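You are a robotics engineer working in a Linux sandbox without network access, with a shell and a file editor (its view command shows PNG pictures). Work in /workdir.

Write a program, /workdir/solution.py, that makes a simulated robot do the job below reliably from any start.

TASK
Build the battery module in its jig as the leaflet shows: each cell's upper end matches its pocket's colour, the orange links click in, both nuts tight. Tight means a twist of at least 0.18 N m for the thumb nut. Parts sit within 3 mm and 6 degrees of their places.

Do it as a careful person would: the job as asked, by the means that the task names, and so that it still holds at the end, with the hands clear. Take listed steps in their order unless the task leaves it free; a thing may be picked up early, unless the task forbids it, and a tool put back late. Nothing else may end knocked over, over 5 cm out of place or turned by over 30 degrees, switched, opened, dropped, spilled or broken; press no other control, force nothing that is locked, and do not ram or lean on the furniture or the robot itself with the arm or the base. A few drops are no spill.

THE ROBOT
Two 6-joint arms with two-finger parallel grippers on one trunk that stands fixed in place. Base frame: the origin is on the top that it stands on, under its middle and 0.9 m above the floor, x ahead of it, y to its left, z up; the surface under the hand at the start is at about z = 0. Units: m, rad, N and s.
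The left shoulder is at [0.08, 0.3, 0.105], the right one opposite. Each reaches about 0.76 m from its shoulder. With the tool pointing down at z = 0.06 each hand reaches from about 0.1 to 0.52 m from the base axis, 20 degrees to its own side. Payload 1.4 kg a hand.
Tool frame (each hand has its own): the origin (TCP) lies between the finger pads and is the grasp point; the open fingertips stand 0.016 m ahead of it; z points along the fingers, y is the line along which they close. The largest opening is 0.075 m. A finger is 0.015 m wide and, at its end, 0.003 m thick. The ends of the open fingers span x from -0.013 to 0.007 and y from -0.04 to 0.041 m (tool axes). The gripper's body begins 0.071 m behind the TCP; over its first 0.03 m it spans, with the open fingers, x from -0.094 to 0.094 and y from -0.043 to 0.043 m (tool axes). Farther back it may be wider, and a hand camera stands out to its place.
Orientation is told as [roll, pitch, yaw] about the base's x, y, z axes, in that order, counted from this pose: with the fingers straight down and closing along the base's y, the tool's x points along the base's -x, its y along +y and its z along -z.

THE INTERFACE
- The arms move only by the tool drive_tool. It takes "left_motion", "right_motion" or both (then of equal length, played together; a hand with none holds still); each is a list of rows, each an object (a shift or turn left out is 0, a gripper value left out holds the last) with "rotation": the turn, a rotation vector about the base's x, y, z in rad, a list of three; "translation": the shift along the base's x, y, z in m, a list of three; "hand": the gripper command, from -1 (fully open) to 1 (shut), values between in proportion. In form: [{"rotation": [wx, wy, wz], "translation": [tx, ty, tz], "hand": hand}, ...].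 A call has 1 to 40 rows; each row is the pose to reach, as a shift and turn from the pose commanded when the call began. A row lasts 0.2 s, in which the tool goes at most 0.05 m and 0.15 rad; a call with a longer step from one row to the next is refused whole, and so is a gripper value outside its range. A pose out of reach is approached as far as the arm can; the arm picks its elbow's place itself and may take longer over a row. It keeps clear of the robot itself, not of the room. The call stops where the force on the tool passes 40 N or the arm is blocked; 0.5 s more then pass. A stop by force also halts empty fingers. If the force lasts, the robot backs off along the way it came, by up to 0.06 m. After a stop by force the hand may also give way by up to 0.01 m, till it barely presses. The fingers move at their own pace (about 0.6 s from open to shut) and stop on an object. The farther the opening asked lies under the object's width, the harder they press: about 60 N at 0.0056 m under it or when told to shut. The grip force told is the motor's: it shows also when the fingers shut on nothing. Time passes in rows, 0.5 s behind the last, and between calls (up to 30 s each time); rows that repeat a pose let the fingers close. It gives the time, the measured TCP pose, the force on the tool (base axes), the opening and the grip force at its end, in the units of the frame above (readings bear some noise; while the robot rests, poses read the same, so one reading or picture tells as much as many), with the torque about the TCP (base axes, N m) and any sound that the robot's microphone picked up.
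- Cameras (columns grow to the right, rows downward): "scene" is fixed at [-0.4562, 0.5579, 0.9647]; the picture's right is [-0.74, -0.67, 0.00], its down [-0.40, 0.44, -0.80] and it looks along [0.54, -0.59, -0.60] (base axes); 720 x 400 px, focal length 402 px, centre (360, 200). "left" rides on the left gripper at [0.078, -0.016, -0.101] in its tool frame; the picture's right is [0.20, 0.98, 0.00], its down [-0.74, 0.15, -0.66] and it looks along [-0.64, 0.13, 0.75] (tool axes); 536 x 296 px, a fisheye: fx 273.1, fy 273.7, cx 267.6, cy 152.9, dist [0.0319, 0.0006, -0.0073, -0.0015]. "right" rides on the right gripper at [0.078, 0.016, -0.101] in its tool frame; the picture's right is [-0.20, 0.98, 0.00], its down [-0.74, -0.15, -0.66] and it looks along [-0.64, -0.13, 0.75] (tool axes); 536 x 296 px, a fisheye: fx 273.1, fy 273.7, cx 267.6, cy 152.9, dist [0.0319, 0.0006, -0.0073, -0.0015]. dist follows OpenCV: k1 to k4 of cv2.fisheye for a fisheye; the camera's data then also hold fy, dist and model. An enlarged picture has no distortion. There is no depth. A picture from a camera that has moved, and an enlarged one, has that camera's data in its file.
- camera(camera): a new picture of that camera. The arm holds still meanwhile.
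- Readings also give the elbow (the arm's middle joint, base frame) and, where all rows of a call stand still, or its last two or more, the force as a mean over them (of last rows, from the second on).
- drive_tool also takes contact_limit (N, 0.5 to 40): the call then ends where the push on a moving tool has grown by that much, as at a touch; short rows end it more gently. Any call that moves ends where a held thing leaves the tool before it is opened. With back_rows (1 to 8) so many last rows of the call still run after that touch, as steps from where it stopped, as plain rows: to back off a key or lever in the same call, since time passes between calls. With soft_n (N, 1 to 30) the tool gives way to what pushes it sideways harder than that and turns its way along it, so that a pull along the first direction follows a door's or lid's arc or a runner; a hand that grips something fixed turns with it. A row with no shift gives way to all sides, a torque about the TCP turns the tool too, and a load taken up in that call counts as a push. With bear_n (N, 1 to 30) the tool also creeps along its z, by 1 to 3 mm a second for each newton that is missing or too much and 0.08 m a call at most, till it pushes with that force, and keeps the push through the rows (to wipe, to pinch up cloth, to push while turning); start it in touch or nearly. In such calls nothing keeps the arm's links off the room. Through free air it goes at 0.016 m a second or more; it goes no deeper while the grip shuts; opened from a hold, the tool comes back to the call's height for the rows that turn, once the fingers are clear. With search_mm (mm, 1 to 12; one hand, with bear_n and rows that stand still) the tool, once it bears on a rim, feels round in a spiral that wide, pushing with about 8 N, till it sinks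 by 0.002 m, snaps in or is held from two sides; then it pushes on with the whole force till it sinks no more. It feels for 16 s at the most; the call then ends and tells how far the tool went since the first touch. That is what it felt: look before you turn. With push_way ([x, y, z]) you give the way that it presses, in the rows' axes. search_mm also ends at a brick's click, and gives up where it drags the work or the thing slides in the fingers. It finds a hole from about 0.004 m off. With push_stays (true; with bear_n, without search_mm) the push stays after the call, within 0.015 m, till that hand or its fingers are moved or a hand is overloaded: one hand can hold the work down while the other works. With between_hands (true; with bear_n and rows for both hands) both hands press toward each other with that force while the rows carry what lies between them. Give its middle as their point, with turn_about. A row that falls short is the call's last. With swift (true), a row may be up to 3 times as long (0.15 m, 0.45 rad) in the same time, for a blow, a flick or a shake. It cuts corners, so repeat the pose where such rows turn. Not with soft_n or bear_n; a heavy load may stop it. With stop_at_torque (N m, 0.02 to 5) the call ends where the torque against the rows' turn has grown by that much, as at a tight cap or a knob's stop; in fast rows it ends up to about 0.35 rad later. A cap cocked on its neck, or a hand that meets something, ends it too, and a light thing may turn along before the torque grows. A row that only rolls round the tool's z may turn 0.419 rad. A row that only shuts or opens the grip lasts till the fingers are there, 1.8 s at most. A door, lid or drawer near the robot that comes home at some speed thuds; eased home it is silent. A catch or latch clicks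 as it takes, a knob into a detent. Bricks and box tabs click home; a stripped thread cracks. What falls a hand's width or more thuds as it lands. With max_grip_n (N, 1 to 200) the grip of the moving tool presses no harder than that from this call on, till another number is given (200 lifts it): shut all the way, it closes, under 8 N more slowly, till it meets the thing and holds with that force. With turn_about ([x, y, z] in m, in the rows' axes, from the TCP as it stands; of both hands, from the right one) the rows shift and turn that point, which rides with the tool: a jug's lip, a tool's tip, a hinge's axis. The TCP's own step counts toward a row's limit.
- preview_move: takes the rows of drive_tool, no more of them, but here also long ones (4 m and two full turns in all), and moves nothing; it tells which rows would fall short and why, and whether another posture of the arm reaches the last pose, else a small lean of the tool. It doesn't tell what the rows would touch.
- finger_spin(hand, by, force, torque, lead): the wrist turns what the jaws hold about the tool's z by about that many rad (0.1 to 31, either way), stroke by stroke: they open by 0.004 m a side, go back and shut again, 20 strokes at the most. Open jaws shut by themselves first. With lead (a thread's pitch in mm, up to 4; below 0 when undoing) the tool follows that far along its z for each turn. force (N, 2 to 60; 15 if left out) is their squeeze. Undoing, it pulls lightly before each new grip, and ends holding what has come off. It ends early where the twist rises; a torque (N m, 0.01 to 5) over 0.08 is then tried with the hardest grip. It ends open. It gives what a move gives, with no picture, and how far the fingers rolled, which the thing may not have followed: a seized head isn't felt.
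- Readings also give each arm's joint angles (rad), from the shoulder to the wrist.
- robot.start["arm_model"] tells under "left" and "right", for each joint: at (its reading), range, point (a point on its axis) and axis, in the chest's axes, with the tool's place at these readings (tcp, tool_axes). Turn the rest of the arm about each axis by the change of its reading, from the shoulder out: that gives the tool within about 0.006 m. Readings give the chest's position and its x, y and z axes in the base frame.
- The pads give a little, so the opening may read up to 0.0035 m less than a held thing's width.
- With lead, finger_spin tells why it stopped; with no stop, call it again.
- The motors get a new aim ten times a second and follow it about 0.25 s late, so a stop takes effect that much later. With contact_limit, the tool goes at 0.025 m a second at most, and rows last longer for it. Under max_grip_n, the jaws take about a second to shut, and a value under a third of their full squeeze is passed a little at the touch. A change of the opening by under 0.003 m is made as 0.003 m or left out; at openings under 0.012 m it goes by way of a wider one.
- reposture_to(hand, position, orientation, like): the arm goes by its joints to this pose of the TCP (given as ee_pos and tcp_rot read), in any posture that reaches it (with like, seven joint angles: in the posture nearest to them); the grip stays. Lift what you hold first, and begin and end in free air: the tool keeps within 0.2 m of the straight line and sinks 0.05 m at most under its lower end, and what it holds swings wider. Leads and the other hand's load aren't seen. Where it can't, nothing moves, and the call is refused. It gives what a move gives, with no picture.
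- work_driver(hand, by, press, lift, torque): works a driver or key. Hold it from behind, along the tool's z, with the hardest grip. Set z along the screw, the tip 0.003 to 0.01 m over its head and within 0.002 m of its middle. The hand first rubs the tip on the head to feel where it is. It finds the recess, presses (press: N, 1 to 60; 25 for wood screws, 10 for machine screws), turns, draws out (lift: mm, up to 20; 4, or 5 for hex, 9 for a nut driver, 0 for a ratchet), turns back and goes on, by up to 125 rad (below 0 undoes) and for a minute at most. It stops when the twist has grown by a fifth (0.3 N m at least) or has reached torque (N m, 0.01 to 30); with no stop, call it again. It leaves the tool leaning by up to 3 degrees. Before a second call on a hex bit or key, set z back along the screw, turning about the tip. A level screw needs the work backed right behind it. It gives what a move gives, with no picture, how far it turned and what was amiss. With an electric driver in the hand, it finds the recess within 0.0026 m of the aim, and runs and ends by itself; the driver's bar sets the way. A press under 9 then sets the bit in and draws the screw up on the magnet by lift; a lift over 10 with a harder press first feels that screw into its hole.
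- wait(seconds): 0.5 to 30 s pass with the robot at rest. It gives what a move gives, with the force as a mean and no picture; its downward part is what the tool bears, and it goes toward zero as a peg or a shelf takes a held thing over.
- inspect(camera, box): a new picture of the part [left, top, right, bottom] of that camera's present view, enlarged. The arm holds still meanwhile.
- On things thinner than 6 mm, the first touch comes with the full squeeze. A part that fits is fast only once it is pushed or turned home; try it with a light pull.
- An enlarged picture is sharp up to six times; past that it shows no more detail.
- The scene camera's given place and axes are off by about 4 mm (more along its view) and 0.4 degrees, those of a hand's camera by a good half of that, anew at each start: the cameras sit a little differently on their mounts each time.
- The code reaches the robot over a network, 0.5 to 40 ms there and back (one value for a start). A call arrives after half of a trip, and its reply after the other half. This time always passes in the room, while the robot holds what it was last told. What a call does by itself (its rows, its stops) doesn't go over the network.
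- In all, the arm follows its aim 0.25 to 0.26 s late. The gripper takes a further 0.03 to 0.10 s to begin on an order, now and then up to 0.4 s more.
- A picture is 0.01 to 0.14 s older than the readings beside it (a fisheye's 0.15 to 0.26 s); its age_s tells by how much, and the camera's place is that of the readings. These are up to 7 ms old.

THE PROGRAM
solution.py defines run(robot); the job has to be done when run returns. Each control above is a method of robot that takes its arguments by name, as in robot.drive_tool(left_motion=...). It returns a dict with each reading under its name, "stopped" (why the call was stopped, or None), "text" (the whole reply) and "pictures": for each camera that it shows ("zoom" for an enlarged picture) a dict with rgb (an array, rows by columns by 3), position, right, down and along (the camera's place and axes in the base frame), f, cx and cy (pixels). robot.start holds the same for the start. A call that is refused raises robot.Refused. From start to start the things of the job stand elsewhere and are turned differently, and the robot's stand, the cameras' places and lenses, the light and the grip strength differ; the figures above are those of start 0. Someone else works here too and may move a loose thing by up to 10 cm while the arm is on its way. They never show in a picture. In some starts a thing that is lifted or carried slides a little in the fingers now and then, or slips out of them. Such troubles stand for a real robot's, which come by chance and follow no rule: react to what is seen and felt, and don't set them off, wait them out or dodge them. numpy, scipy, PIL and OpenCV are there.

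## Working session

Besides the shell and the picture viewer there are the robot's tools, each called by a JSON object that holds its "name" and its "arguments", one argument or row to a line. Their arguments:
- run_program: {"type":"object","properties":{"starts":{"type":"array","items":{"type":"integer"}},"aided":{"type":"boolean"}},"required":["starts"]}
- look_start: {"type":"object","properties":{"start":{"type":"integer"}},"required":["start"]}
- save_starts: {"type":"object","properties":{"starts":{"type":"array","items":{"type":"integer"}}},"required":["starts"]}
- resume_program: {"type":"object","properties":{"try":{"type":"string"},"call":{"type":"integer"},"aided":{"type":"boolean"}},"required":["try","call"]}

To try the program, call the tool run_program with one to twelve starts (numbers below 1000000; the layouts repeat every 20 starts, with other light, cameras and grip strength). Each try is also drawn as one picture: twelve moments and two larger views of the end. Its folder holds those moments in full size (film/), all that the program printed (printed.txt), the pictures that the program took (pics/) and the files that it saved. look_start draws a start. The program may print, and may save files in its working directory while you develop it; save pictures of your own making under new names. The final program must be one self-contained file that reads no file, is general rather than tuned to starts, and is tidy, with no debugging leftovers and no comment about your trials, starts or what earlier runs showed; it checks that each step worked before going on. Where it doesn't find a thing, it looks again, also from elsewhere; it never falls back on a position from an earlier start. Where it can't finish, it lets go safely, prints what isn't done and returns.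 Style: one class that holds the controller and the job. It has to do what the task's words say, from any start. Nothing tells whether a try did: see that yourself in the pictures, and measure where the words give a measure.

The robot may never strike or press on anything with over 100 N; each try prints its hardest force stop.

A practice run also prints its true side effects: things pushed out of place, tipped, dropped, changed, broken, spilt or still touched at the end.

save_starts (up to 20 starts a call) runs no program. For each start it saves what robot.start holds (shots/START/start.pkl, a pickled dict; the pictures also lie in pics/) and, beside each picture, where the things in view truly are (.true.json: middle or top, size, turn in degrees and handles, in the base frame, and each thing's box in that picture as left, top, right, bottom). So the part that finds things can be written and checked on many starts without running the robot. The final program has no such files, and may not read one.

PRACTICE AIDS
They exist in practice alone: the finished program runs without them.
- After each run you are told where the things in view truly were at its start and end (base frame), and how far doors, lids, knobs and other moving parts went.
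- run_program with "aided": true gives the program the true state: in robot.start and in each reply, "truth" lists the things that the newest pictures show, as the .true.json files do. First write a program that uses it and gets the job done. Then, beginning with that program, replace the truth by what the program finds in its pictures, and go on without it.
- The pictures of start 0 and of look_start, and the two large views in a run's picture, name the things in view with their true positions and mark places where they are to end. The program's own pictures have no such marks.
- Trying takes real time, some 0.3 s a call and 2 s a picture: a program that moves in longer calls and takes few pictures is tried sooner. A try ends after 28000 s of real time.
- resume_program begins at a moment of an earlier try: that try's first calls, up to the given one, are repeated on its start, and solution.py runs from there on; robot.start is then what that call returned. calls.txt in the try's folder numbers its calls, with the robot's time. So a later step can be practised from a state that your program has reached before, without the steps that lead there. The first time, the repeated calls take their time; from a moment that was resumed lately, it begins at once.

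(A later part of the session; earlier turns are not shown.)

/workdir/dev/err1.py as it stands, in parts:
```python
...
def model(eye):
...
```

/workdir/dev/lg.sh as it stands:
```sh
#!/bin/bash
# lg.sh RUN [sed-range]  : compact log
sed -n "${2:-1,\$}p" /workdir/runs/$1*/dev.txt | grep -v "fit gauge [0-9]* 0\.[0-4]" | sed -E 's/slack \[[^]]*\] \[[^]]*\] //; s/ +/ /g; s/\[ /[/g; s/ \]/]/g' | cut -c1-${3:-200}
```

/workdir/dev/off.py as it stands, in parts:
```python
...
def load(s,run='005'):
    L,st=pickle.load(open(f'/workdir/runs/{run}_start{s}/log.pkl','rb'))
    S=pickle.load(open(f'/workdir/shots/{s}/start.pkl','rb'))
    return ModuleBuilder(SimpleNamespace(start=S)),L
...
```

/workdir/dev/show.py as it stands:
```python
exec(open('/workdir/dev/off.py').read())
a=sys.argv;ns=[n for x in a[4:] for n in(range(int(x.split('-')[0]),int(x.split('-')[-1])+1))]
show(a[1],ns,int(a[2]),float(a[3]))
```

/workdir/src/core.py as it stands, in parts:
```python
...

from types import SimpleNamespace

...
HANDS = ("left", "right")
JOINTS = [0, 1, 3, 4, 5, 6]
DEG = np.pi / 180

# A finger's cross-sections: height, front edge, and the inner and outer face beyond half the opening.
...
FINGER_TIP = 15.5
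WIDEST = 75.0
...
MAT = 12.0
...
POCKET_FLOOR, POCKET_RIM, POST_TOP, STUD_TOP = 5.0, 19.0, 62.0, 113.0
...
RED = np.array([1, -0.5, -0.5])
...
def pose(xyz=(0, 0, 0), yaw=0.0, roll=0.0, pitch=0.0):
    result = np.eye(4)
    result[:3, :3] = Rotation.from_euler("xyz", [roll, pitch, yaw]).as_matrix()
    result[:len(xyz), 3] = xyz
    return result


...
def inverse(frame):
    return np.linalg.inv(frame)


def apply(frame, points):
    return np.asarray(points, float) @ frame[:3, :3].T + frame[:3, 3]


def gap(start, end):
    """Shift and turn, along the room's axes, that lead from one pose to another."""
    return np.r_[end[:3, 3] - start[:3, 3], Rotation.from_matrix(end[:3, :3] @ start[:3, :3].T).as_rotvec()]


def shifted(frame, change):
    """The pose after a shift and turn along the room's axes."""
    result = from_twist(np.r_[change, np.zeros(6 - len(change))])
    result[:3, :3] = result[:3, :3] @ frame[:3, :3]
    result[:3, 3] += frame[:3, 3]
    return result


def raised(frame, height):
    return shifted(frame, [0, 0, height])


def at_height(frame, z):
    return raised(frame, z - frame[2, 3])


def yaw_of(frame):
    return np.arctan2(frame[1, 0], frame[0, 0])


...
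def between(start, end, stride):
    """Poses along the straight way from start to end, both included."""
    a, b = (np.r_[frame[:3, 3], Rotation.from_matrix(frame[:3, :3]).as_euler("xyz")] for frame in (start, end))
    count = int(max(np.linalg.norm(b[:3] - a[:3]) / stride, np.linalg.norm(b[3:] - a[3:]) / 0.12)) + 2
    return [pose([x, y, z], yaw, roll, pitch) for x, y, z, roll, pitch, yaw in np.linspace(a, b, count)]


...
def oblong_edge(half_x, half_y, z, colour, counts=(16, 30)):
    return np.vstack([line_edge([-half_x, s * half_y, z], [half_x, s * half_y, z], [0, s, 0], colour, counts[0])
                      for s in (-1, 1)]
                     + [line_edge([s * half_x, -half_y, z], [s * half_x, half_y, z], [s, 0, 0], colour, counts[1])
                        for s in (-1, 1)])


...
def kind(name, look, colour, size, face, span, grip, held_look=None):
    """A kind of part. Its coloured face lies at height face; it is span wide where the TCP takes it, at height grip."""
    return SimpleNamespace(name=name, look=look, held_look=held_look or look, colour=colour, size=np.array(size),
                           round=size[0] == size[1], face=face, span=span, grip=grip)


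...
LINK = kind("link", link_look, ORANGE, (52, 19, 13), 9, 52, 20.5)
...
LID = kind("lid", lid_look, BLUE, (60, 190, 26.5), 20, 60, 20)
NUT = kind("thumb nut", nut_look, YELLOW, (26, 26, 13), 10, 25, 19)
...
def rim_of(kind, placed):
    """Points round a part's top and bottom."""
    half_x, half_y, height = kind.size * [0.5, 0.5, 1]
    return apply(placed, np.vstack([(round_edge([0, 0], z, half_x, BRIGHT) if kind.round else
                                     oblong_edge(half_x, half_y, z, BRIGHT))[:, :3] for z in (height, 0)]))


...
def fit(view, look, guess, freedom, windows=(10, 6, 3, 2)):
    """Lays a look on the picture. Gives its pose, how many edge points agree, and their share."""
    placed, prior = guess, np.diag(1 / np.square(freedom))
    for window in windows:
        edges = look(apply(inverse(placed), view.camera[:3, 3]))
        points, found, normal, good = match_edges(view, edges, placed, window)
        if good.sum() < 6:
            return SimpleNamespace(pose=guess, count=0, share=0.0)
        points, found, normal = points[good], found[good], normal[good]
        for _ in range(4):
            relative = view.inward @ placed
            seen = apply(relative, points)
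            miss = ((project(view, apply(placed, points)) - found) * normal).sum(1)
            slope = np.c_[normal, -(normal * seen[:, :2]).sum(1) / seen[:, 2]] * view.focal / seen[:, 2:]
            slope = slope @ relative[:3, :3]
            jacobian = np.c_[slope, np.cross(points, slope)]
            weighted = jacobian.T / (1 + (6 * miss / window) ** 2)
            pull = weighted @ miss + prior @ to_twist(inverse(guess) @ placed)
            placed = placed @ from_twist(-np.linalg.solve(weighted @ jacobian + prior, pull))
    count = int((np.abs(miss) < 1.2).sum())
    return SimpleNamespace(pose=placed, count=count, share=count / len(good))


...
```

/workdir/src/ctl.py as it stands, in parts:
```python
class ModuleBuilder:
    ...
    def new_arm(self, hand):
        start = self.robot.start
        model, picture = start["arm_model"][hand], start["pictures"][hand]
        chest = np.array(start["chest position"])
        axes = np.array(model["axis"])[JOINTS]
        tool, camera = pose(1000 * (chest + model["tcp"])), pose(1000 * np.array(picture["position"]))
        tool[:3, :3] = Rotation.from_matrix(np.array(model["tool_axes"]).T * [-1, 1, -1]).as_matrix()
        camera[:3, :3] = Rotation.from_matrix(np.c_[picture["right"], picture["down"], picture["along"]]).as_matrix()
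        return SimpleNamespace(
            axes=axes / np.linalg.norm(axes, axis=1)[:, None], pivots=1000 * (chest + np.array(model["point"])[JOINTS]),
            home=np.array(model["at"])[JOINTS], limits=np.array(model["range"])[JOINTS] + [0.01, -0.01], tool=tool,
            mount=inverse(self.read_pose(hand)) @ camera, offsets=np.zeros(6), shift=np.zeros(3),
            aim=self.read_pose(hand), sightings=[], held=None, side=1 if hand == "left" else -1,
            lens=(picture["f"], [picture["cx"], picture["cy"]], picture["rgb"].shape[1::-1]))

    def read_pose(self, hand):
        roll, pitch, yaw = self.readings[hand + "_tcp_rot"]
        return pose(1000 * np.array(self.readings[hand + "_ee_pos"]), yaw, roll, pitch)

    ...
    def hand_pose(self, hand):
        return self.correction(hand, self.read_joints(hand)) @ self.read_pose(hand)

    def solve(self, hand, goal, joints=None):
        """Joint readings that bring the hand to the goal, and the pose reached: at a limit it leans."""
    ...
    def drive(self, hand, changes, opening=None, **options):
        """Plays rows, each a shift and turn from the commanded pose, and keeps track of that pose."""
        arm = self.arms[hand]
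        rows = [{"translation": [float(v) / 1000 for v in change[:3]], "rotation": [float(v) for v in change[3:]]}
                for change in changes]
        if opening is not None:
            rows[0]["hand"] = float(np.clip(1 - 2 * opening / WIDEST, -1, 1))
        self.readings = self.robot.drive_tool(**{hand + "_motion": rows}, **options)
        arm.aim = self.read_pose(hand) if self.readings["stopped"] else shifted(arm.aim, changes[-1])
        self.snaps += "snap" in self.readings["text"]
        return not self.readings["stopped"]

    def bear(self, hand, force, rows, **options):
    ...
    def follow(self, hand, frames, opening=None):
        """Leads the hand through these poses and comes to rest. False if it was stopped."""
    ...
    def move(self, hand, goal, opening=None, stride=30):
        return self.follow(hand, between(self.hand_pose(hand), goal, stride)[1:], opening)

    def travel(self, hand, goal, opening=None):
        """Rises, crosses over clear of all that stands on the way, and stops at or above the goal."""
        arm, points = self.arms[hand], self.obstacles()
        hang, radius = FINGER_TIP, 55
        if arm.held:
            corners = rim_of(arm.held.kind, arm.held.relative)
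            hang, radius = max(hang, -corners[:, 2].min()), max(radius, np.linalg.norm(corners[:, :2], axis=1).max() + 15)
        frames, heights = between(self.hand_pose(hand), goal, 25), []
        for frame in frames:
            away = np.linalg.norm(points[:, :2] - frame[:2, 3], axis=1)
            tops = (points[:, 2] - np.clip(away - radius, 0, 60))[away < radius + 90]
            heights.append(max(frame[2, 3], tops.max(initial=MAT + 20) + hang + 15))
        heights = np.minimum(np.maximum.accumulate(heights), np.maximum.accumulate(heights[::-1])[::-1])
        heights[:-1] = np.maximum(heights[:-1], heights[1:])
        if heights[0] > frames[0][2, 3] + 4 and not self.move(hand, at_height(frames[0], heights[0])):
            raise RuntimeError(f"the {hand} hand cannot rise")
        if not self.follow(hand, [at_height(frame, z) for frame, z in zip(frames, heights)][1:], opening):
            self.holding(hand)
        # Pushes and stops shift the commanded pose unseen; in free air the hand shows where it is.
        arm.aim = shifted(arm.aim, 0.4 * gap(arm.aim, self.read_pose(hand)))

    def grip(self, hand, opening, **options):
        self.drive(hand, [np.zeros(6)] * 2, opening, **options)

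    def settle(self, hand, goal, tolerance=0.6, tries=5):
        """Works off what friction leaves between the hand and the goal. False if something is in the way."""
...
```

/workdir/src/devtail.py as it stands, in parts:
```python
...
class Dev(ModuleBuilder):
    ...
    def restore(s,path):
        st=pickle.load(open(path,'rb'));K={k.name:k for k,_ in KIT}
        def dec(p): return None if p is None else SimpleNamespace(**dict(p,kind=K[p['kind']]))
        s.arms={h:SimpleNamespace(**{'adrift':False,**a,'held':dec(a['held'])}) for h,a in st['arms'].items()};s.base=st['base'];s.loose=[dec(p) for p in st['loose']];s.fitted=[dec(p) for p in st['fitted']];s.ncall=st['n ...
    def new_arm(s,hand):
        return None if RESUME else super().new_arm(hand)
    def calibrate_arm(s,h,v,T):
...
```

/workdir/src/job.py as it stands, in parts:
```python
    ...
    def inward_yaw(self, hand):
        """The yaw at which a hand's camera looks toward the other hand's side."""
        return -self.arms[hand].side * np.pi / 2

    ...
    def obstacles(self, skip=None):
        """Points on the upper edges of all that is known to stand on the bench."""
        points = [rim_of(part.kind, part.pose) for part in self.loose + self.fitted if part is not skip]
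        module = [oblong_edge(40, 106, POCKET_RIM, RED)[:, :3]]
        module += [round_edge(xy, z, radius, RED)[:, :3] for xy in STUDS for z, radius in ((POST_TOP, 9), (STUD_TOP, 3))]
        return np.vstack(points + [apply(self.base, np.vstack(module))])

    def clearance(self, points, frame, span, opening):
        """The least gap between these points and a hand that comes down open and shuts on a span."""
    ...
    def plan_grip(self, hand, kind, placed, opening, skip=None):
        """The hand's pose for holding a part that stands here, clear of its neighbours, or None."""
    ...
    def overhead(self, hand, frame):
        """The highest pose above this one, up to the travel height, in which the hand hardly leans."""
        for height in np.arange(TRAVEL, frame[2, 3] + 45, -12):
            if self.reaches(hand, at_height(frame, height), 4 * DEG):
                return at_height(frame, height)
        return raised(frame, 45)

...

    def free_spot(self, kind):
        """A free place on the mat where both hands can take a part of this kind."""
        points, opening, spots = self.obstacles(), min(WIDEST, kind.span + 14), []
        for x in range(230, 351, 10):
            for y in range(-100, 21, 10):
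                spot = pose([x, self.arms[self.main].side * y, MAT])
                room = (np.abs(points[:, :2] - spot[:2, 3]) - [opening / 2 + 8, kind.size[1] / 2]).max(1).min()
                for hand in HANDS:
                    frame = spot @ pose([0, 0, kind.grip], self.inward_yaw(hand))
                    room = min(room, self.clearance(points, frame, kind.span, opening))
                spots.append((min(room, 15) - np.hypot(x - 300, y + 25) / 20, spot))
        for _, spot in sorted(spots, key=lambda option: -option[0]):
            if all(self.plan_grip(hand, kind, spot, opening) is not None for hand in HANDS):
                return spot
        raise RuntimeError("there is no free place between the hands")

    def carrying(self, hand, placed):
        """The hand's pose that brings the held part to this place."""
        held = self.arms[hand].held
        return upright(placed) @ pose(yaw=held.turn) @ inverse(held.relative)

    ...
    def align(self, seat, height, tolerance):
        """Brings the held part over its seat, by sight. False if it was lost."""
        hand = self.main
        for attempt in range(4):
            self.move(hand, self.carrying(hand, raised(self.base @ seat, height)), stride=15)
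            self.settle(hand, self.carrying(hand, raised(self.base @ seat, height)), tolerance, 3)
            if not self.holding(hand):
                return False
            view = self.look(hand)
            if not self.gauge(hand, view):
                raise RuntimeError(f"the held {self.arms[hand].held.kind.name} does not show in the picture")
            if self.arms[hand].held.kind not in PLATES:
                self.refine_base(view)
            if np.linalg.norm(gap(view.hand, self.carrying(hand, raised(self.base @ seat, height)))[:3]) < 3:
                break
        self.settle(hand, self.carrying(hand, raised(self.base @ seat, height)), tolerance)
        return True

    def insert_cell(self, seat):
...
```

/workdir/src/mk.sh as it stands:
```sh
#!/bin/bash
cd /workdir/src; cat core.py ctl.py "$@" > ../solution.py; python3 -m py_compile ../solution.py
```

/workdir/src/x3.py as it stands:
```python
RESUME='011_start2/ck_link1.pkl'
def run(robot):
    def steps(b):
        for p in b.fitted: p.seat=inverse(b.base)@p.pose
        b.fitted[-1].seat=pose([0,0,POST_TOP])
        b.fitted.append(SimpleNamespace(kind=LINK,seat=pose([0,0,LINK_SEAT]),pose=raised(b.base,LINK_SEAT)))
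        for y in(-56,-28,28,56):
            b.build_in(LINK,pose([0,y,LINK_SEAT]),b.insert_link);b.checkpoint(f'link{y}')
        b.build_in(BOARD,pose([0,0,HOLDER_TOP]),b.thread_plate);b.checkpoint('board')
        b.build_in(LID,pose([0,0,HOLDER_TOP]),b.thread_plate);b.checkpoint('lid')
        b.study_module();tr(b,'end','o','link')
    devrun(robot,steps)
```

```bash
cd /workdir; dev/lg.sh 013 25,80 180; python3 dev/show.py 013_start2 4 0.6 3-10
```

```text
[459 t559 p4] r 2 [320.6 -50. 32.9] [-0. -0.5 90.] F [-1.6, -1.6, 0.1] w 59.2 0.1 
[460 t560 p4] r 6 [320.1 -50.9 59.9] [0.4 -0.1 90.1] F [0.2, 0.4, -0.6] w 59.2 0.1 
[460 t560 p4] << set_down 
[461 t562 p4] r 4 [320.8 -50.9 96.2] [0.4 -0.1 90.1] F [-0.8, -1.9, -1.3] w 59.2 0.1 
[462 t565 p4] r 14 [249.7 -298.2 169.3] [0.1 0. 45.2] F [1.1, -0.1, 1.1] w 59.2 0.1 
[462 t565 p4] << relay 
[462 t565 p4] >> take left link
[463 t569 p4] l 17 [329.2 -59.1 106.8] [3. -5.2 -89.8] F [-6.6, 9.3, -4.9] w 75.0 0.1 
[464 t569 p5] noticed lin(319,-53,1) thu(206,-138,0)
[465 t572 p5] l 6 [316.2 -48.8 50.4] [-0.9 0.9 -89.4] F [-1.5, 2.2, -0.4] w 66.0 0.0 
[466 t573 p5] l 2 [318.7 -53.2 49.1] [0.1 0.3 -89.4] F [-1.3, 1.4, 0.6] w 66.0 0.0 
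[467 t573 p6] fit track 69 0.86 d [0.8 -1.1 -0.3] [-0. 0. -0.2]
[468 t574 p6] l 4 [316.1 -49.8 31.9] [-0.7 1.3 -89.7] F [0.7, -1.6, 0.8] w 66.0 0.1 
[469 t575 p6] l 2 [319.8 -54.2 33.7] [-0.2 0.1 -89.6] F [-2.0, 3.3, -0.9] w 66.0 0.1 
[470 t575 p7] fit track 71 0.89 d [0.5 1. 0.1] [0. 0. 0.2]
[471 t576 p7] l 2 [319.6 -53. 30.] [-0.1 0.2 -89.6] F [-2.0, 3.1, -1.3] w 66.0 0.1 
[472 t577 p7] l 2 [321.5 -55.4 35.2] [0.3 -0.5 -89.2] F [-0.9, 2.0, 0.1] w 66.0 0.0 
[473 t578 p7] l 2 [320.2 -53.1 33.5] [-0.2 0. -89.7] F [1.2, -2.1, 0.4] w 66.0 0.0 
[474 t580 p7] l 2 [320.8 -53.7 36.6] [-0. -0.2 -89.7] F [1.4, -0.9, 1.8] w 51.2 27.8 {'max_grip_n': 30} 
[475 t581 p7] l 6 [317.3 -49.3 64.7] [-0.8 0.8 -89.7] F [-0.6, 1.9, -0.8] w 51.2 28.1 
[475 t581 p7] << take True
[475 t581 p7] >> insert_link
[476 t583 p7] l 4 [324.2 -59.5 114.3] [3.6 -5.5 -89.9] F [-1.3, 1.5, -2.9] w 51.2 28.0 
[477 t583 p7] l 9 [310.6 -40.3 126.9] [2.6 -3.7 -89.8] F [-3.4, 5.6, -3.8] w 51.2 27.8 ['left hand out of reach, approached as far as the arm can: row 1 (row 1: joint 4 at its end 
[478 t586 p7] l 11 [276.6 14.4 93.4] [-0.1 -0. -89.7] F [1.0, -2.6, 0.5] w 51.2 28.8 
[479 t586 p8] fit gauge 50 0.86 d [0.1 0.2 0.4] [0.4 -0.2 -0.]
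[479 t586 p8] fit refine_base 65 0.87 d [-0.7 0.7 -0.3] [-0.1 -0. -0.3]
[480 t588 p8] l 7 [275.7 14.7 92.7] [0. -0.1 -90.1] F [0.3, -2.4, 0.3] w 51.2 28.8 
[481 t588 p9] fit gauge 48 0.81 d [0.2 -0. -0.] [0.1 -0.1 0.1]
[481 t588 p9] fit refine_base 67 0.89 d [-0.2 -0.4 -0.2] [-0.1 -0.1 -0.1]
[482 t590 p9] l 7 [274.7 14.5 91.9] [-0.1 -0.5 -90.3] F [0.5, -2.0, 0.0] w 51.2 28.0 
[483 t590 p10] fit gauge 54 0.92 d [-0.1 0.1 0.1] [-0.1 -0.2 0.1]
[483 t590 p10] fit refine_base 66 0.88 d [-0. -0.3 -0.1] [-0.1 -0. 0.1]
[484 t592 p10] l 7 [274.7 14.5 91.9] [-0.1 -0.5 -90.3] F [1.2, -2.1, 1.0] w 51.2 28.3 
[485 t592 p11] fit gauge 52 0.9 d [-0. 0.1 0.1] [0. 0.1 -0.1]
[485 t592 p11] fit refine_base 66 0.9 d [-0. -0. -0.1] [-0.1 -0. 0.]
[486 t598 p11] l 25 [275.3 14.5 87.6] [-0.2 -0.6 -90.4] F [0.1, 1.1, 0.9] w 51.2 28.4 
[487 t600 p11] l 6 [276.2 11.9 58.2] [-0.1 -0.7 -90.4] F [0.1, 0.1, 0.2] w 51.2 28.4 {'bear_n': 12} 
[488 t601 p11] l 6 [276.4 9.9 34.7] [0.1 -0.8 -90.4] F [1.4, -3.2, 8.2] w 51.2 28.6 {'bear_n': 22} 
[489 t603 p11] l 6 [276.6 10.1 32.3] [0.7 -1.4 -90.4] F [0.1, -1.4, 21.8] w 51.2 28.5 {'bear_n': 30} 
[490 t605 p11] l 6 [276.7 10.5 33.5] [0.7 -1.4 -90.2] F [-2.1, 2.0, 9.2] w 51.2 28.4 {'bear_n': 2} 
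[491 t607 p11] l 10 [278.2 8.6 89.9] [0.1 -0.4 -90.3] F [-0.8, 0.7, -1.2] w 51.2 28.0 
[492 t607 p12] fit gauge 47 0.81 d [-0. 0. 0.4] [0.6 0.3 0.4]
[492 t607 p12] fit refine_base 63 0.91 d [-0.6 -0.2 0.1] [-0. -0. -0.]
[493 t610 p12] l 8 [277.3 9. 89.] [0. -0.7 -90.6] F [0.5, -1.4, 0.5] w 51.2 28.4 
[494 t610 p13] fit gauge 50 0.86 d [-0. 0.2 0.3] [0.2 -0.1 0.1]
[494 t610 p13] fit refine_base 59 0.83 d [0.3 0.1 0.1] [-0. -0. -0.]
[495 t612 p13] l 8 [277.6 9.1 89.4] [-0.1 -1.2 -90.9] F [0.1, 0.3, -0.4] w 51.2 28.1 
[496 t612 p14] fit gauge 48 0.83 d [-0.1 0. 0.1] [0. -0.1 -0.]
[496 t612 p14] fit refine_base 63 0.88 d [0.5 0.5 -0.3] [-0. -0. 0.1]
[497 t614 p14] l 8 [277.5 9.1 88.9] [-0.1 -1.2 -90.9] F [1.3, -1.5, 0.0] w 51.2 28.3 
[498 t614 p15] fit gauge 51 0.88 d [0. 0.1 0.1] [0.1 -0.1 0.1]
[498 t614 p15] fit refine_base 64 0.91 d [-0. -0.1 0.1] [-0. -0. 0.]
[499 t620 p15] l 27 [277.3 9.4 81.3] [-0.1 -1.2 -91.1] F [0.7, -0.5, 0.1] w 51.2 28.7 
[500 t622 p15] l 6 [278.5 6.7 54.1] [0.1 -1.6 -91.] F [0.4, 0.3, -0.2] w 51.2 28.4 {'bear_n': 12} 
[501 t624 p15] l 6 [279.5 4.8 34.1] [0.6 -1.4 -91.] F [2.3, -2.0, 9.6] w 51.2 28.4 {'bear_n': 22} 
```

View /tmp/m.png

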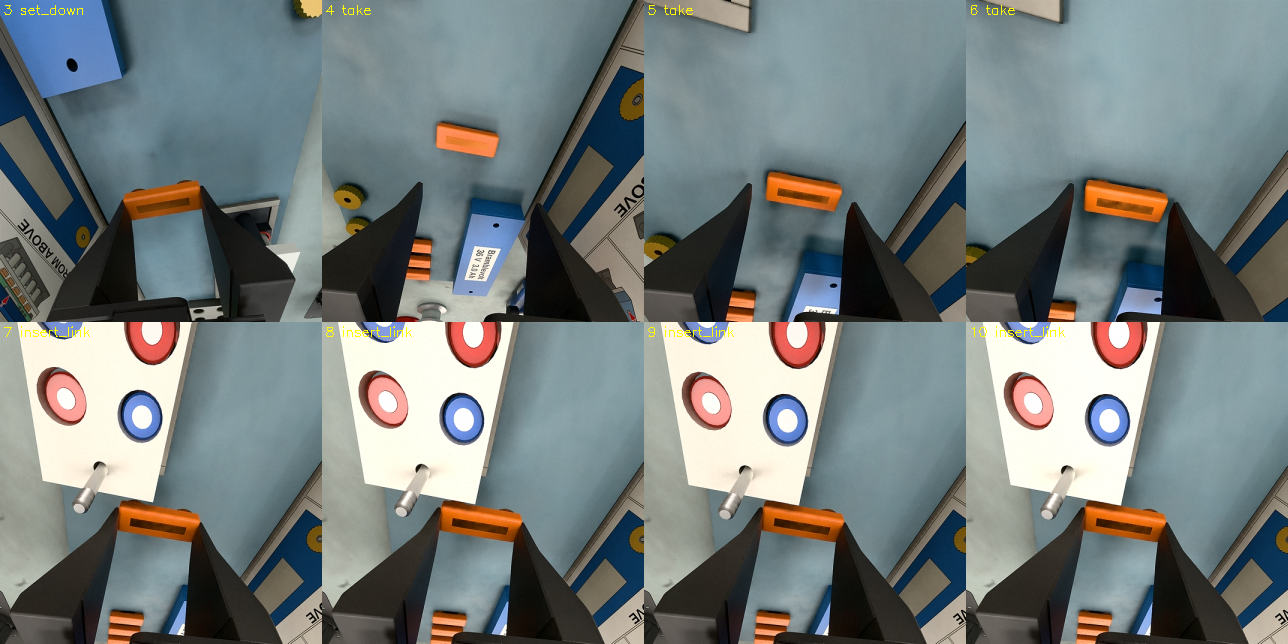

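```bash
cd /workdir; grep -h "reach" runs/01[0-3]_start2/dev.txt runs/008_start2/dev.txt | cut -c1-700; cat > /tmp/a.py <<'EOF'
exec(open('/workdir/dev/off.py').read())
S=pickle.load(open('/workdir/shots/2/start.pkl','rb'));print(S['arm_model']['left']['range'])
M=pickle.load(open('runs/013_start2/fits.pkl','rb'))[1]
for m in M[19:36]:
    if m[0]=='left':print(m[4],gap(m[3],m[2])/[1,1,1,DEG,DEG,DEG])
EOF
python3 /tmp/a.py
```

```text
[477 t583 p7]     l 9 [310.6 -40.3 126.9] [  2.6  -3.7 -89.8] slack [-69.3 111.8  35.9] [ 3.5  2.5 -0.5] F [-3.4, 5.6, -3.8] w 51.2 27.8   ['left hand out of reach, approached as far as the arm can: row 1 (row 1: joint 4 at its end (1 is at the shoulder); short by 0.02 m and 0.017 rad)']
[[-2.58309, 3.01942], [-1.53589, 2.05949], [0.0, 0.0], [0.03491, 3.05433], [-1.53589, 1.53589], [0.03491, 3.10669], [-2.05949, 2.05949]]
[ 0.98  0.85  0.66  1.46  1.55 -0.62] [-8.47  9.23  0.03  3.05  1.42 -0.14]
[ 0.99  0.87  0.85  1.36  1.55 -0.6 ] [ 2.88 -4.59 -0.35 -0.89 -0.92 -0.04]
[ 0.99  0.88  0.85  1.35  1.56 -0.6 ] [ 3.4  -4.65 -0.08 -1.18 -0.89 -0.1 ]
[ 0.99  0.88  0.92  1.3   1.55 -0.6 ] [ 3.79 -4.71  1.96 -1.29 -0.75  0.03]
[ 0.99  0.88  0.9   1.29  1.55 -0.61] [ 3.85 -5.02  1.23 -1.36 -0.89  0.03]
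[ 0.99  0.88  0.93  1.27  1.55 -0.61] [ 4.64 -5.5   4.7  -1.53 -1.05  0.19]
[ 0.99  0.88  0.91  1.28  1.55 -0.6 ] [ 3.42 -3.58  2.74 -1.02 -0.82 -0.07]
[ 0.99  0.87  0.92  1.28  1.55 -0.61] [ 3.53 -3.98  2.83 -1.04 -1.    0.15]
[ 0.99  0.88  0.91  1.29  1.55 -0.61] [ 2.93 -3.38 -0.27 -0.81 -0.78  0.19]
[ 0.99  0.89  0.77  1.43  1.55 -0.61] [ 3.57 -4.43  2.27 -0.82 -0.77 -0.  ]
[ 0.99  0.83  0.67  1.46  1.55 -0.61] [-7.16 10.51  5.42  2.17  1.31 -0.02]
[ 0.99  0.74  0.78  1.48  1.56 -0.61] [-69.29 111.78  35.87   3.48   2.49  -0.49]
[ 0.99  0.48  1.33  1.26  1.55 -0.61] [-35.42  57.12  20.62  -0.23  -0.17  -0.56]
[ 0.99  0.47  1.34  1.25  1.55 -0.62] [-35.48  57.58  20.77  -0.49   0.2   -0.43]
[ 0.99  0.47  1.36  1.24  1.55 -0.62] [-35.05  57.53  21.39  -0.23   0.15  -0.46]
[ 0.99  0.47  1.36  1.24  1.55 -0.62] [-34.9   57.21  21.18  -0.17   0.31  -0.47]
```

```bash
cd /workdir/src; python3 - <<'EOF'
s=open('ctl.py').read()
s=s.replace('''        return SimpleNamespace(
            axes=''','''        limits = np.array(model["range"])[JOINTS] + [0.03, -0.03]
        limits[2, 0] = STRAIGHTEST_ELBOW
        return SimpleNamespace(
            axes=''').replace('limits=np.array(model["range"])[JOINTS] + [0.01, -0.01], tool','limits=limits, tool')
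s=s.replace('''        arm.aim = self.read_pose(hand) if self.readings["stopped"] else shifted(arm.aim, changes[-1])
        self.snaps += "snap" in self.readings["text"]
        return not self.readings["stopped"]
''','''        whole = not self.readings["stopped"] and "out of reach" not in self.readings["text"]
        arm.aim = shifted(arm.aim, changes[-1]) if whole else self.read_pose(hand)
        self.snaps += "snap" in self.readings["text"]
        return whole
''')
i=s.index("    def travel(self"); j=s.index("    def grip(self")
s=s[:i]+'''    def route(self, hand, goal):
        """Poses that lead over all that stands on the way, to the goal or above it."""
        held, points = self.arms[hand].held, self.obstacles()
        hang, radius = FINGER_TIP, 55
        if held:
            corners = rim_of(held.kind, held.relative)
            hang, radius = max(hang, -corners[:, 2].min()), max(radius, np.linalg.norm(corners[:, :2], axis=1).max() + 15)
        frames, heights = between(self.hand_pose(hand), goal, 25), []
        for frame in frames:
            away = np.linalg.norm(points[:, :2] - frame[:2, 3], axis=1)
            tops = (points[:, 2] - np.clip(away - radius, 0, 60))[away < radius + 90]
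            heights.append(max(frame[2, 3], tops.max(initial=MAT + 20) + hang + 15))
        heights = np.minimum(np.maximum.accumulate(heights), np.maximum.accumulate(heights[::-1])[::-1])
        heights[:-1] = np.maximum(heights[:-1], heights[1:])
        return [at_height(frame, z) for frame, z in zip(frames, heights)]

    def travel(self, hand, goal, opening=None):
        """Rises, crosses over, and stops at or above the goal."""
        arm = self.arms[hand]
        for _ in range(5):
            frames = self.route(hand, goal)
            if frames[0][2, 3] > self.hand_pose(hand)[2, 3] + 4 and not self.move(hand, frames[0]):
                continue
            self.follow(hand, frames[1:], opening)
            # Pushes shift the commanded pose unseen; in free air the hand shows where it is.
            slack = gap(arm.aim, self.read_pose(hand))
            arm.aim = shifted(arm.aim, slack * (0.4 if np.linalg.norm(slack[:3]) < 8 else 1))
            if np.linalg.norm(gap(self.hand_pose(hand), frames[-1])[:3]) < 10:
                return
        raise RuntimeError(f"the {hand} hand does not get where it is sent")

'''+s[j:]
open('ctl.py','w').write(s)
s=open('core.py').read()
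s=s.replace("DEG = np.pi / 180\n","STRAIGHTEST_ELBOW = 0.85\nDEG = np.pi / 180\n")
open('core.py','w').write(s)
s=open('job.py').read()
s=s.replace("oblong_edge(40, 106, POCKET_RIM, RED)","oblong_edge(48, 114, POCKET_RIM, RED)")
i=s.index("    def free_spot(self"); j=s.index("    def carrying(self")
s=s[:i]+'''    def free_spot(self, kind):
        """A free place on the mat where both hands can take a part of this kind."""
        points, opening, side = self.obstacles(), min(WIDEST, kind.span + 14), self.arms[self.main].side
        points, spots = points[np.linalg.norm(points[:, :2] - [290, 0], axis=1) < 260], []
        for x, y, yaw in itertools.product(range(240, 351, 10), range(-80, 21, 10), (0, -0.35, -0.7, -1.05)):
            spot = pose([x, side * y, MAT], side * yaw)
            room = (np.abs(apply(inverse(spot), points)[:, :2]) - kind.size[:2] / 2).max(1).min()
            for hand in HANDS:
                frame = spot @ pose([0, 0, kind.grip], self.inward_yaw(hand))
                room = min(room, self.clearance(points, frame, kind.span, opening))
            stretch = max(np.linalg.norm(spot[:2, 3] - arm.pivots[0, :2]) for arm in self.arms.values())
            spots.append((min(room, 15) - max(stretch - 375, 0) / 5 + yaw, spot))
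        for _, spot in sorted(spots, key=lambda option: -option[0]):
            if all(self.plan_grip(hand, kind, spot, opening) is not None for hand in HANDS):
                return spot
        raise RuntimeError("there is no free place between the hands")

'''+s[j:]
s=s.replace('''            if np.linalg.norm(gap(view.hand, self.carrying(hand, raised(self.base @ seat, height)))[:3]) < 3:
                break
        self.settle(hand, self.carrying(hand, raised(self.base @ seat, height)), tolerance)
        return True
''','''            goal = self.carrying(hand, raised(self.base @ seat, height))
            if np.linalg.norm(gap(view.hand, goal)[:3]) < 4 and self.settle(hand, goal, tolerance):
                return True
        raise RuntimeError(f"the held {self.arms[hand].held.kind.name} cannot be brought over its place")
''').replace("for attempt in range(4):","for _ in range(4):")
open('job.py','w').write(s)
s=open('core.py').read()
s=s.replace("from types import","import itertools\nfrom types import")
open('core.py','w').write(s)
s=open('devtail.py').read()
s=s.replace("vars(s).update(st['rest'])","vars(s).update(st['rest'])\n        for a in s.arms.values():\n            if a.limits[2,0]<.5: a.limits=a.limits+[.02,-.02];a.limits[2,0]=STRAIGHTEST_ELBOW")
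open('devtail.py','w').write(s)
EOF
./mk.sh job.py devtail.py x3.py; cat > /tmp/a.py <<'EOF'
src=open('/workdir/solution.py').read();exec(src)
b=Dev.__new__(Dev);b.readings=pickle.load(open('/workdir/shots/2/start.pkl','rb'));b.f=open('/dev/null','w');b.restore('/workdir/runs/011_start2/ck_link1.pkl')
for k in(LINK,NUT,LID):
    if k is LID:b.loose=[p for p in b.loose if p.kind is not LINK]
    t=time.time();s=b.free_spot(k);print(k.name,s[:2,3],yaw_of(s)/DEG,time.time()-t)
    for h in HANDS:
        f=b.plan_grip(h,k,s,66);o=b.overhead(h,f);print('  ',h,yaw_of(f)/DEG,b.solve(h,f)[0],o[2,3],b.solve(h,o)[0],b.clearance(b.obstacles(),f,k.span,min(75,k.span+14)))
EOF
python3 /tmp/a.py
```

```text
link [340.   0.] -20.05352282957881 0.14849162101745605
   left -110.0535228295788 [ 0.91  0.66  1.29  1.12  1.55 -1.04] 120.0 [ 0.91  0.67  0.92  1.47  1.55 -1.04] 15.241992731259806
   right 69.94647717042118 [ 0.82  0.76  1.13  1.22  1.53 -0.37] 96.0 [ 0.82  0.78  0.85  1.48  1.53 -0.37] 15.24199273125975
thumb nut [250. -50.] -60.16056848873645 0.15308451652526855
   left -135.16056848873646 [ 1.18  0.58  1.43  1.06  1.55 -1.22] 156.0 [ 1.18  0.56  0.97  1.51  1.56 -1.22] 24.645090418411343
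   right 164.83943151126354 [ 1.02  0.18  2.01  0.93  1.53 -1.83] 168.0 [ 1.02  0.13  1.51  1.48  1.53 -1.83] 26.001055103612998
lid [350.   0.] 0.0 0.11658334732055664
   left -89.99999999999999 [ 0.87  0.74  1.16  1.17  1.55 -0.73] 108.0 [ 0.87  0.75  0.85  1.46  1.56 -0.73] 18.31586999828668
   right 89.99999999999999 [ 0.84  0.76  1.15  1.21  1.53 -0.71] 96.0 [ 0.84  0.77  0.87  1.48  1.53 -0.71] 16.767023524639477
```

```bash
cd /workdir/src; sed -i 's/range(240, 351, 10)/range(240, 331, 10)/' job.py; ./mk.sh job.py devtail.py x3.py; python3 /tmp/a.py
```

```text
link [240. -70.] -60.16056848873645 0.12390422821044922
   left -150.16056848873643 [ 1.22  0.6   1.4   1.08  1.55 -1.43] 144.0 [ 1.22  0.6   0.95  1.51  1.56 -1.43] 34.86024510949424
   right 29.83943151126353 [0.82 0.3  1.85 0.97 1.53 0.32] 168.0 [0.82 0.26 1.35 1.5  1.53 0.32] 16.552751151808067
thumb nut [250. -50.] -60.16056848873645 0.13349008560180664
   left -135.16056848873646 [ 1.18  0.58  1.43  1.06  1.55 -1.22] 156.0 [ 1.18  0.56  0.97  1.51  1.56 -1.22] 24.645090418411343
   right 164.83943151126354 [ 1.02  0.18  2.01  0.93  1.53 -1.83] 168.0 [ 1.02  0.13  1.51  1.48  1.53 -1.83] 26.001055103612998
lid [310. -40.] -60.16056848873645 0.10280752182006836
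   left -150.16056848873643 [ 1.04  0.61  1.38  1.08  1.55 -1.61] 144.0 [ 1.04  0.6   0.94  1.51  1.56 -1.61] 15.72516530592116
   right 29.83943151126353 [0.74 0.56 1.47 1.08 1.53 0.25] 156.0 [0.74 0.51 1.04 1.51 1.53 0.24] 15.72516530592116
```

{"name": "resume_program", "arguments": {
  "try": "011_start2",
  "call": 438,
  "aided": true
}}

```text
start 2: the program ran to its end; ended at 844 s after 235 calls; force stops 0; side effects: module holder is still touched; module link is still touched; picture: runs/014_start2/film.png
truly, at the start (base frame, m): module cell middle [0.284, 0.401, 0.045], turned -90.0 degrees; module cell middle [0.284, 0.329, 0.045], turned -90.0 degrees; module cell middle [0.284, 0.365, 0.045], turned -90.0 degrees; module cell middle [0.284, 0.293, 0.045], turned -90.0 degrees; module cell middle [0.284, 0.257, 0.045], turned -90.0 degrees; module cell middle [0.328, 0.401, 0.045], turned -90.0 degrees; module cell middle [0.328, 0.329, 0.045], turned -90.0 degrees; module cell middle [0.328, 0.365, 0.045], turned -90.0 degrees; module cell middle [0.328, 0.293, 0.045], turned -90.0 degrees; module cell middle [0.328, 0.257, 0.045], turned -90.0 degrees; upper cell holder middle [0.356, 0.127, 0.018], turned -90.0 degrees; protection board middle [0.386, 0.329, 0.023], turned -90.0 degrees; module lid middle [0.382, -0.214, 0.026], turned -90.0 degrees; cell link middle [0.286, -0.132, 0.019], turned -90.0 degrees; cell link middle [0.286, -0.17, 0.019], turned -90.0 degrees; cell link middle [0.286, -0.208, 0.019], turned -90.0 degrees
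truly, at the end (base frame, m): module cell middle [0.272, 0.156, 0.049], turned -73.0 degrees; module cell middle [0.273, 0.072, 0.049], turned -118.0 degrees; module cell middle [0.272, 0.1, 0.049], turned -46.0 degrees; module cell middle [0.24, 0.156, 0.049], turned -92.0 degrees; module cell middle [0.24, 0.072, 0.049], turned -90.0 degrees; module cell middle [0.273, 0.184, 0.049], turned -88.0 degrees; module cell middle [0.24, 0.184, 0.049], turned -91.0 degrees; module cell middle [0.24, 0.1, 0.049], turned 2.0 degrees; upper cell holder middle [0.257, 0.128, 0.08], turned -90.0 degrees; protection board middle [0.386, 0.329, 0.023], turned -90.0 degrees; module lid middle [0.382, -0.214, 0.026], turned -90.0 degrees; cell link middle [0.257, 0.128, 0.091], turned -92.0 degrees; cell link middle [0.257, 0.072, 0.09], turned -90.0 degrees; cell link middle [0.257, 0.1, 0.09], turned -90.0 degrees; cell link middle [0.257, 0.156, 0.091], turned -90.0 degrees; cell link middle [0.286, -0.284, 0.019], turned -90.0 degrees
Traceback (most recent call last):
  File "solution.py", line 1116, in devrun
    try:steps(b)
        ~~~~~^^^
  File "solution.py", line 1130, in steps
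    b.build_in(LINK,pose([0,y,LINK_SEAT]),b.insert_link);b.checkpoint(f'link{y}')
    ~~~~~~~~~~^^^^^^^^^^^^^^^^^^^^^^^^^^^^^^^^^^^^^^^^^^
  File "solution.py", line 1040, in build_in
    if insert(seat):
       ~~~~~~^^^^^^
  File "solution.py", line 1100, in w
    r=getattr(ModuleBuilder,name)(s,*a,**k);s.say('<<',name,r if isinstance(r,(bool,np.bool_)) else '');s.tag=old;return r
  File "solution.py", line 997, in insert_link
    raise RuntimeError("a link does not click in")
RuntimeError: a link does not click in

cpu 6 pics 32
```

```bash
cd /workdir; dev/lg.sh 014 | awk '/>> insert_link/{p=1} /<< insert_link/{print;p=0} p' | grep -v "^\[[0-9]* t[0-9]* p[0-9]*\] l 2 .*[0-9] $" | head -90 | cut -c1-150; python3 dev/show.py 014_start2 4 0.6 7 15 23 24 25 26 27 31
```

```text
[469 t576 p7] >> insert_link
[470 t578 p7] l 4 [237.6 -71.2 118.5] [-0.7 0. -150.1] F [-0.5, 2.3, -0.6] w 51.2 27.9 
[471 t581 p7] l 11 [240.8 71.6 157.7] [-0.9 0. -90.] F [0.5, -2.0, 1.0] w 51.2 26.9 
[472 t582 p7] l 6 [240.6 72.3 109.5] [-1. 0.1 -89.9] F [0.1, -0.6, 0.1] w 51.2 27.6 
[474 t583 p8] fit gauge 46 0.79 d [-0.1 -0.2 0.3] [0.4 -0.1 0.]
[474 t583 p8] fit refine_base 94 0.94 d [-0.1 0.2 -0.2] [-0.1 -0. -0.1]
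[479 t589 p8] l 5 [241.8 71.2 103.2] [-0.3 -0.7 -90.1] F [-0.8, 0.1, 0.6] w 51.2 27.5 
[480 t590 p8] l 6 [242. 70.7 101.5] [0.2 -1.1 -90.1] F [1.8, -3.8, 12.0] w 51.2 27.4 {'bear_n': 12} 
[481 t592 p8] l 6 [241.4 70.9 100.6] [1.1 -2.1 -90.1] F [0.1, -2.4, 19.7] w 51.2 27.6 {'bear_n': 22} 
[482 t594 p8] l 6 [240.3 72. 98.3] [1.8 -2.3 -90.2] F [-1.8, -0.3, 26.3] w 51.2 27.8 {'bear_n': 30} 
[483 t596 p8] l 6 [241.3 71.3 101.4] [1.6 -1.9 -90.1] F [-3.0, 0.8, 8.9] w 51.2 27.9 {'bear_n': 2} 
[484 t597 p8] l 3 [241.6 71.3 101.8] [1.3 -1.5 -90.1] F [-4.1, 3.0, 5.4] w 51.2 27.9 
[488 t600 p9] fit gauge 46 0.79 d [0. 0. 0.] [0.1 -0. 0.1]
[488 t600 p9] fit refine_base 98 0.96 d [0.1 0.6 0.1] [-0. 0. 0.2]
[494 t606 p9] l 5 [242.3 71.5 101.3] [0.4 -1.8 -89.7] F [-0.1, -1.8, 12.0] w 51.2 28.0 
[495 t608 p9] l 6 [242.3 71.6 101.2] [0.5 -1.9 -89.7] F [1.2, -2.1, 12.4] w 51.2 27.6 {'bear_n': 12} 
[496 t609 p9] l 6 [241.7 71.8 100.5] [0.8 -2.3 -89.8] F [0.8, -2.6, 19.2] w 51.2 28.1 {'bear_n': 22} ['heard: snap']
[497 t611 p9] l 6 [242.2 71.9 100.9] [0.8 -2.2 -89.8] F [-2.8, 2.4, 8.0] w 51.2 27.9 {'bear_n': 2} 
[499 t614 p9] l 6 [241.2 71.4 111.9] [0.7 -1.9 -89.8] F [-0.9, 0.9, 0.3] w 59.2 0.0 
[499 t614 p9] << insert_link True
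[532 t661 p16] >> insert_link
[533 t663 p16] l 4 [235.8 -69.5 120.4] [-1.2 0.3 -150.4] F [-0.3, 2.6, -1.3] w 51.2 26.5 
[534 t665 p16] l 11 [237.7 101.4 160.] [-0.6 0.6 -90.] F [1.2, -2.1, 0.4] w 51.2 25.9 
[535 t667 p16] l 6 [240. 100.5 112.7] [-0.3 0.3 -89.8] F [0.3, 0.0, 0.2] w 51.2 26.3 
[539 t670 p17] fit gauge 49 0.84 d [-0.1 -0.2 -0.2] [0.3 -0.1 -0.1]
[539 t670 p17] fit refine_base 93 0.93 d [-0.3 -0.1 -0.1] [0.1 -0. -0.2]
[541 t672 p17] l 5 [241. 99.9 104.3] [-0.1 -0.4 -89.9] F [-0.1, -0.3, -0.6] w 51.2 26.3 
[542 t674 p17] l 6 [241.5 99.6 103.5] [0.8 -1.3 -89.8] F [0.8, -2.9, 9.1] w 51.2 26.2 {'bear_n': 12} 
[543 t676 p17] l 6 [241.4 99.5 101.8] [1.7 -1.9 -89.9] F [-0.6, -0.9, 19.3] w 51.2 25.7 {'bear_n': 22} 
[544 t678 p17] l 6 [239.8 100. 98.4] [1.8 -2.2 -90.] F [-2.6, -0.5, 25.8] w 51.3 26.5 {'bear_n': 30} ['heard: snap']
[545 t680 p17] l 6 [241. 99.2 100.9] [1.4 -1.9 -89.9] F [-3.2, 3.1, 9.6] w 51.2 26.1 {'bear_n': 2} 
[547 t682 p17] l 6 [240.7 99.5 111.] [1. -1.2 -89.7] F [-0.1, 0.7, -1.0] w 59.2 0.1 
[547 t682 p17] << insert_link True
[582 t731 p24] >> insert_link
[583 t732 p24] l 5 [236.2 -69.6 123.9] [-1.1 0.1 -150.6] F [-0.9, 2.8, -2.1] w 51.3 26.4 
[584 t735 p24] l 12 [239.9 156.9 158.8] [-1. 0.3 -90.6] F [-0.6, -0.6, 0.0] w 51.3 26.6 
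[585 t737 p24] l 6 [240.9 157.7 110.7] [-0.6 -0. -90.1] F [0.1, 0.0, 1.0] w 51.3 26.3 
[587 t738 p25] fit gauge 45 0.78 d [-0.1 -0.1 0.2] [0.1 -0.2 0.]
[587 t738 p25] fit refine_base 74 0.77 d [0.3 -0. -0.3] [0.1 -0. -0.1]
[588 t739 p25] l 5 [240.9 156.6 102.4] [-0.6 -0.3 -90.3] F [0.2, -1.6, 2.3] w 51.3 26.4 
[589 t741 p25] l 6 [241.3 156.3 101.3] [-0. -0.7 -90.4] F [1.4, -2.1, 10.3] w 51.3 26.5 {'bear_n': 12} 
[590 t743 p25] l 6 [240.8 156.5 100.1] [1. -1.1 -90.3] F [-0.6, -1.7, 20.9] w 51.3 26.8 {'bear_n': 22} 
[591 t745 p25] l 6 [239.4 157.8 96.3] [1.1 -1.1 -90.3] F [-2.7, -2.2, 27.4] w 51.3 26.7 {'bear_n': 30} 
[592 t746 p25] l 6 [241.3 156.5 100.9] [1. -1.2 -90.3] F [-3.8, 0.5, 9.3] w 51.3 26.4 {'bear_n': 2} 
[593 t748 p25] l 3 [241.5 156.6 101.6] [0.5 -0.8 -90.2] F [-3.3, 0.6, 4.3] w 51.3 26.4 
[597 t750 p26] fit gauge 45 0.78 d [-0.1 0.1 0.1] [0. 0.2 -0.]
[597 t750 p26] fit refine_base 78 0.83 d [-0. 0.5 0.2] [-0. -0. 0.3]
[599 t753 p26] l 5 [241.5 155.8 101.2] [0.9 -1.2 -90.] F [-0.9, -1.7, 10.6] w 51.3 26.0 
[600 t754 p26] l 6 [241.6 156. 100.9] [1. -1.1 -89.9] F [0.5, -2.3, 13.0] w 51.3 26.7 {'bear_n': 12} 
[601 t756 p26] l 6 [241.5 156.1 100.1] [1.3 -1.3 -89.9] F [-0.5, -2.8, 21.2] w 51.3 26.6 {'bear_n': 22} 
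[602 t758 p26] l 6 [239.9 157.7 96.4] [1.5 -1.3 -89.9] F [-1.6, -1.1, 27.1] w 51.3 26.1 {'bear_n': 30} 
[603 t760 p26] l 6 [241.6 156.5 101.] [1.2 -1.3 -89.8] F [-2.9, 0.7, 8.9] w 51.3 26.5 {'bear_n': 2} 
[604 t761 p26] l 3 [241.7 156.9 101.6] [0.7 -1.2 -89.8] F [-2.5, 0.4, 2.5] w 51.3 26.0 
[608 t764 p27] fit gauge 49 0.84 d [0.1 0. -0.] [0.3 -0.1 -0.]
[608 t764 p27] fit refine_base 89 0.97 d [0.2 -0.5 0.] [0. -0. -0.5]
[611 t767 p27] l 5 [242.4 155.8 101.3] [0.8 -1.8 -90.2] F [-0.1, -1.8, 11.5] w 51.3 26.7 
[612 t769 p27] l 6 [242.3 155.8 101.1] [0.8 -1.8 -90.2] F [-0.7, -1.9, 13.4] w 51.3 26.3 {'bear_n': 12} 
[613 t771 p27] l 6 [241.6 156. 100.4] [1.5 -2.2 -90.3] F [-0.2, -1.7, 21.5] w 51.3 26.3 {'bear_n': 22} 
[614 t772 p27] l 6 [240.1 156.9 96.6] [1.6 -1.9 -90.2] F [-2.2, -1.8, 26.7] w 51.3 26.3 {'bear_n': 30} 
[615 t774 p27] l 6 [241.8 155.9 101.2] [1.4 -1.9 -90.2] F [-3.5, -0.3, 8.9] w 51.3 26.0 {'bear_n': 2} 
[616 t775 p27] l 3 [242.2 155.6 101.7] [0.6 -0.9 -90.2] F [-1.3, -1.1, 4.6] w 51.3 26.5 
[620 t778 p28] fit gauge 46 0.79 d [-0. 0. 0.1] [-0.1 0.2 -0.2]
[620 t778 p28] fit refine_base 94 0.93 d [0.7 0.8 -0.] [-0. 0. 0.9]
[623 t782 p28] l 5 [241.7 156.1 101.] [0.6 -1.2 -89.1] F [1.5, -2.8, 11.2] w 51.3 26.7 
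[624 t783 p28] l 6 [241.4 156. 101.] [0.8 -1.3 -89.1] F [1.2, -2.0, 13.3] w 51.3 26.2 {'bear_n': 12} 
[625 t785 p28] l 6 [241.2 156.3 100.1] [1.4 -1.7 -89.1] F [-0.4, -1.7, 21.0] w 51.3 26.8 {'bear_n': 22} 
[626 t787 p28] l 6 [239.9 157.5 96.4] [1.5 -1.5 -89.1] F [-2.4, -1.6, 27.8] w 51.3 25.9 {'bear_n': 30} 
[627 t788 p28] l 6 [241.6 156.3 101.1] [1.5 -1.5 -89.1] F [-3.1, 0.6, 8.7] w 51.3 26.6 {'bear_n': 2} 
[628 t790 p28] l 3 [241.9 156.6 101.4] [0.8 -1.5 -89.1] F [-3.6, 1.6, 3.3] w 51.3 26.2 
[632 t792 p29] fit gauge 45 0.78 d [-0. 0.1 0.1] [0.3 0.1 -0.1]
[632 t792 p29] fit refine_base 90 0.98 d [0.5 0.4 -0.] [0. 0. -0.3]
[633 t794 p29] l 5 [242.8 156.6 100.8] [0.4 -1.6 -89.4] F [1.3, -4.0, 12.7] w 51.3 25.9 
[634 t796 p29] l 6 [242.7 156.7 100.8] [0.6 -1.7 -89.4] F [0.6, -2.9, 13.1] w 51.3 26.1 {'bear_n': 12} 
[635 t798 p29] l 6 [242.2 156.5 100.3] [1.1 -2.2 -89.4] F [-1.3, -2.2, 21.4] w 51.3 26.7 {'bear_n': 22} 
[636 t799 p29] l 6 [240.3 158.1 96.5] [1.2 -2.2 -89.5] F [-2.5, -1.6, 27.0] w 51.3 26.2 {'bear_n': 30} 
[637 t801 p29] l 6 [242.1 156.9 101.2] [1.2 -2. -89.5] F [-4.4, 1.9, 6.1] w 51.3 26.2 {'bear_n': 2} 
[638 t802 p29] l 3 [242. 156.8 101.6] [0.9 -1.9 -89.5] F [-2.1, 1.3, 3.6] w 51.3 26.0 
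[642 t805 p30] fit gauge 43 0.74 d [-0. -0.1 -0.1] [-0.2 0.1 0.2]
[642 t805 p30] fit refine_base 85 0.93 d [-0.2 -0.3 -0.3] [-0. 0. 0.]
[646 t810 p30] l 5 [242. 156.2 101.2] [1.1 -1.6 -89.6] F [1.0, -0.6, 10.9] w 51.3 26.2 
[647 t811 p30] l 6 [242.1 156.4 100.9] [1.3 -1.6 -89.5] F [-1.1, -0.9, 13.2] w 51.3 26.6 {'bear_n': 12} 
[648 t813 p30] l 6 [241.4 156.1 100.3] [1.8 -2.1 -89.5] F [-0.3, -2.0, 20.2] w 51.3 26.2 {'bear_n': 22} 
[649 t815 p30] l 6 [240. 157.7 96.2] [1.8 -1.8 -89.5] F [-2.8, -1.7, 27.3] w 51.3 26.4 {'bear_n': 30} 
[650 t816 p30] l 6 [241.9 156.4 100.9] [1.5 -2. -89.5] F [-3.0, 0.3, 9.9] w 51.3 26.0 {'bear_n': 2} 
[651 t818 p30] l 3 [242. 156.6 101.6] [0.8 -1.4 -89.] F [-1.1, 0.3, 5.1] w 51.3 26.5 
[655 t820 p31] fit gauge 48 0.83 d [0.1 0. -0.] [0.1 -0.1 -0.1]
[655 t820 p31] fit refine_base 61 0.7 d [-0.3 0. 0.8] [-0.2 0. -0.4]
[657 t823 p31] l 5 [242.2 156.4 101.2] [0.7 -1.7 -89.2] F [-0.5, -1.1, 10.7] w 51.3 26.6 
[658 t825 p31] l 6 [242.1 156.4 100.9] [0.7 -1.7 -89.2] F [0.0, -2.6, 14.3] w 51.3 26.6 {'bear_n': 12} 
[659 t826 p31] l 6 [241.8 156.5 100.] [1.4 -2.2 -89.1] F [-0.3, -1.1, 20.6] w 51.3 26.1 {'bear_n': 22} 
```

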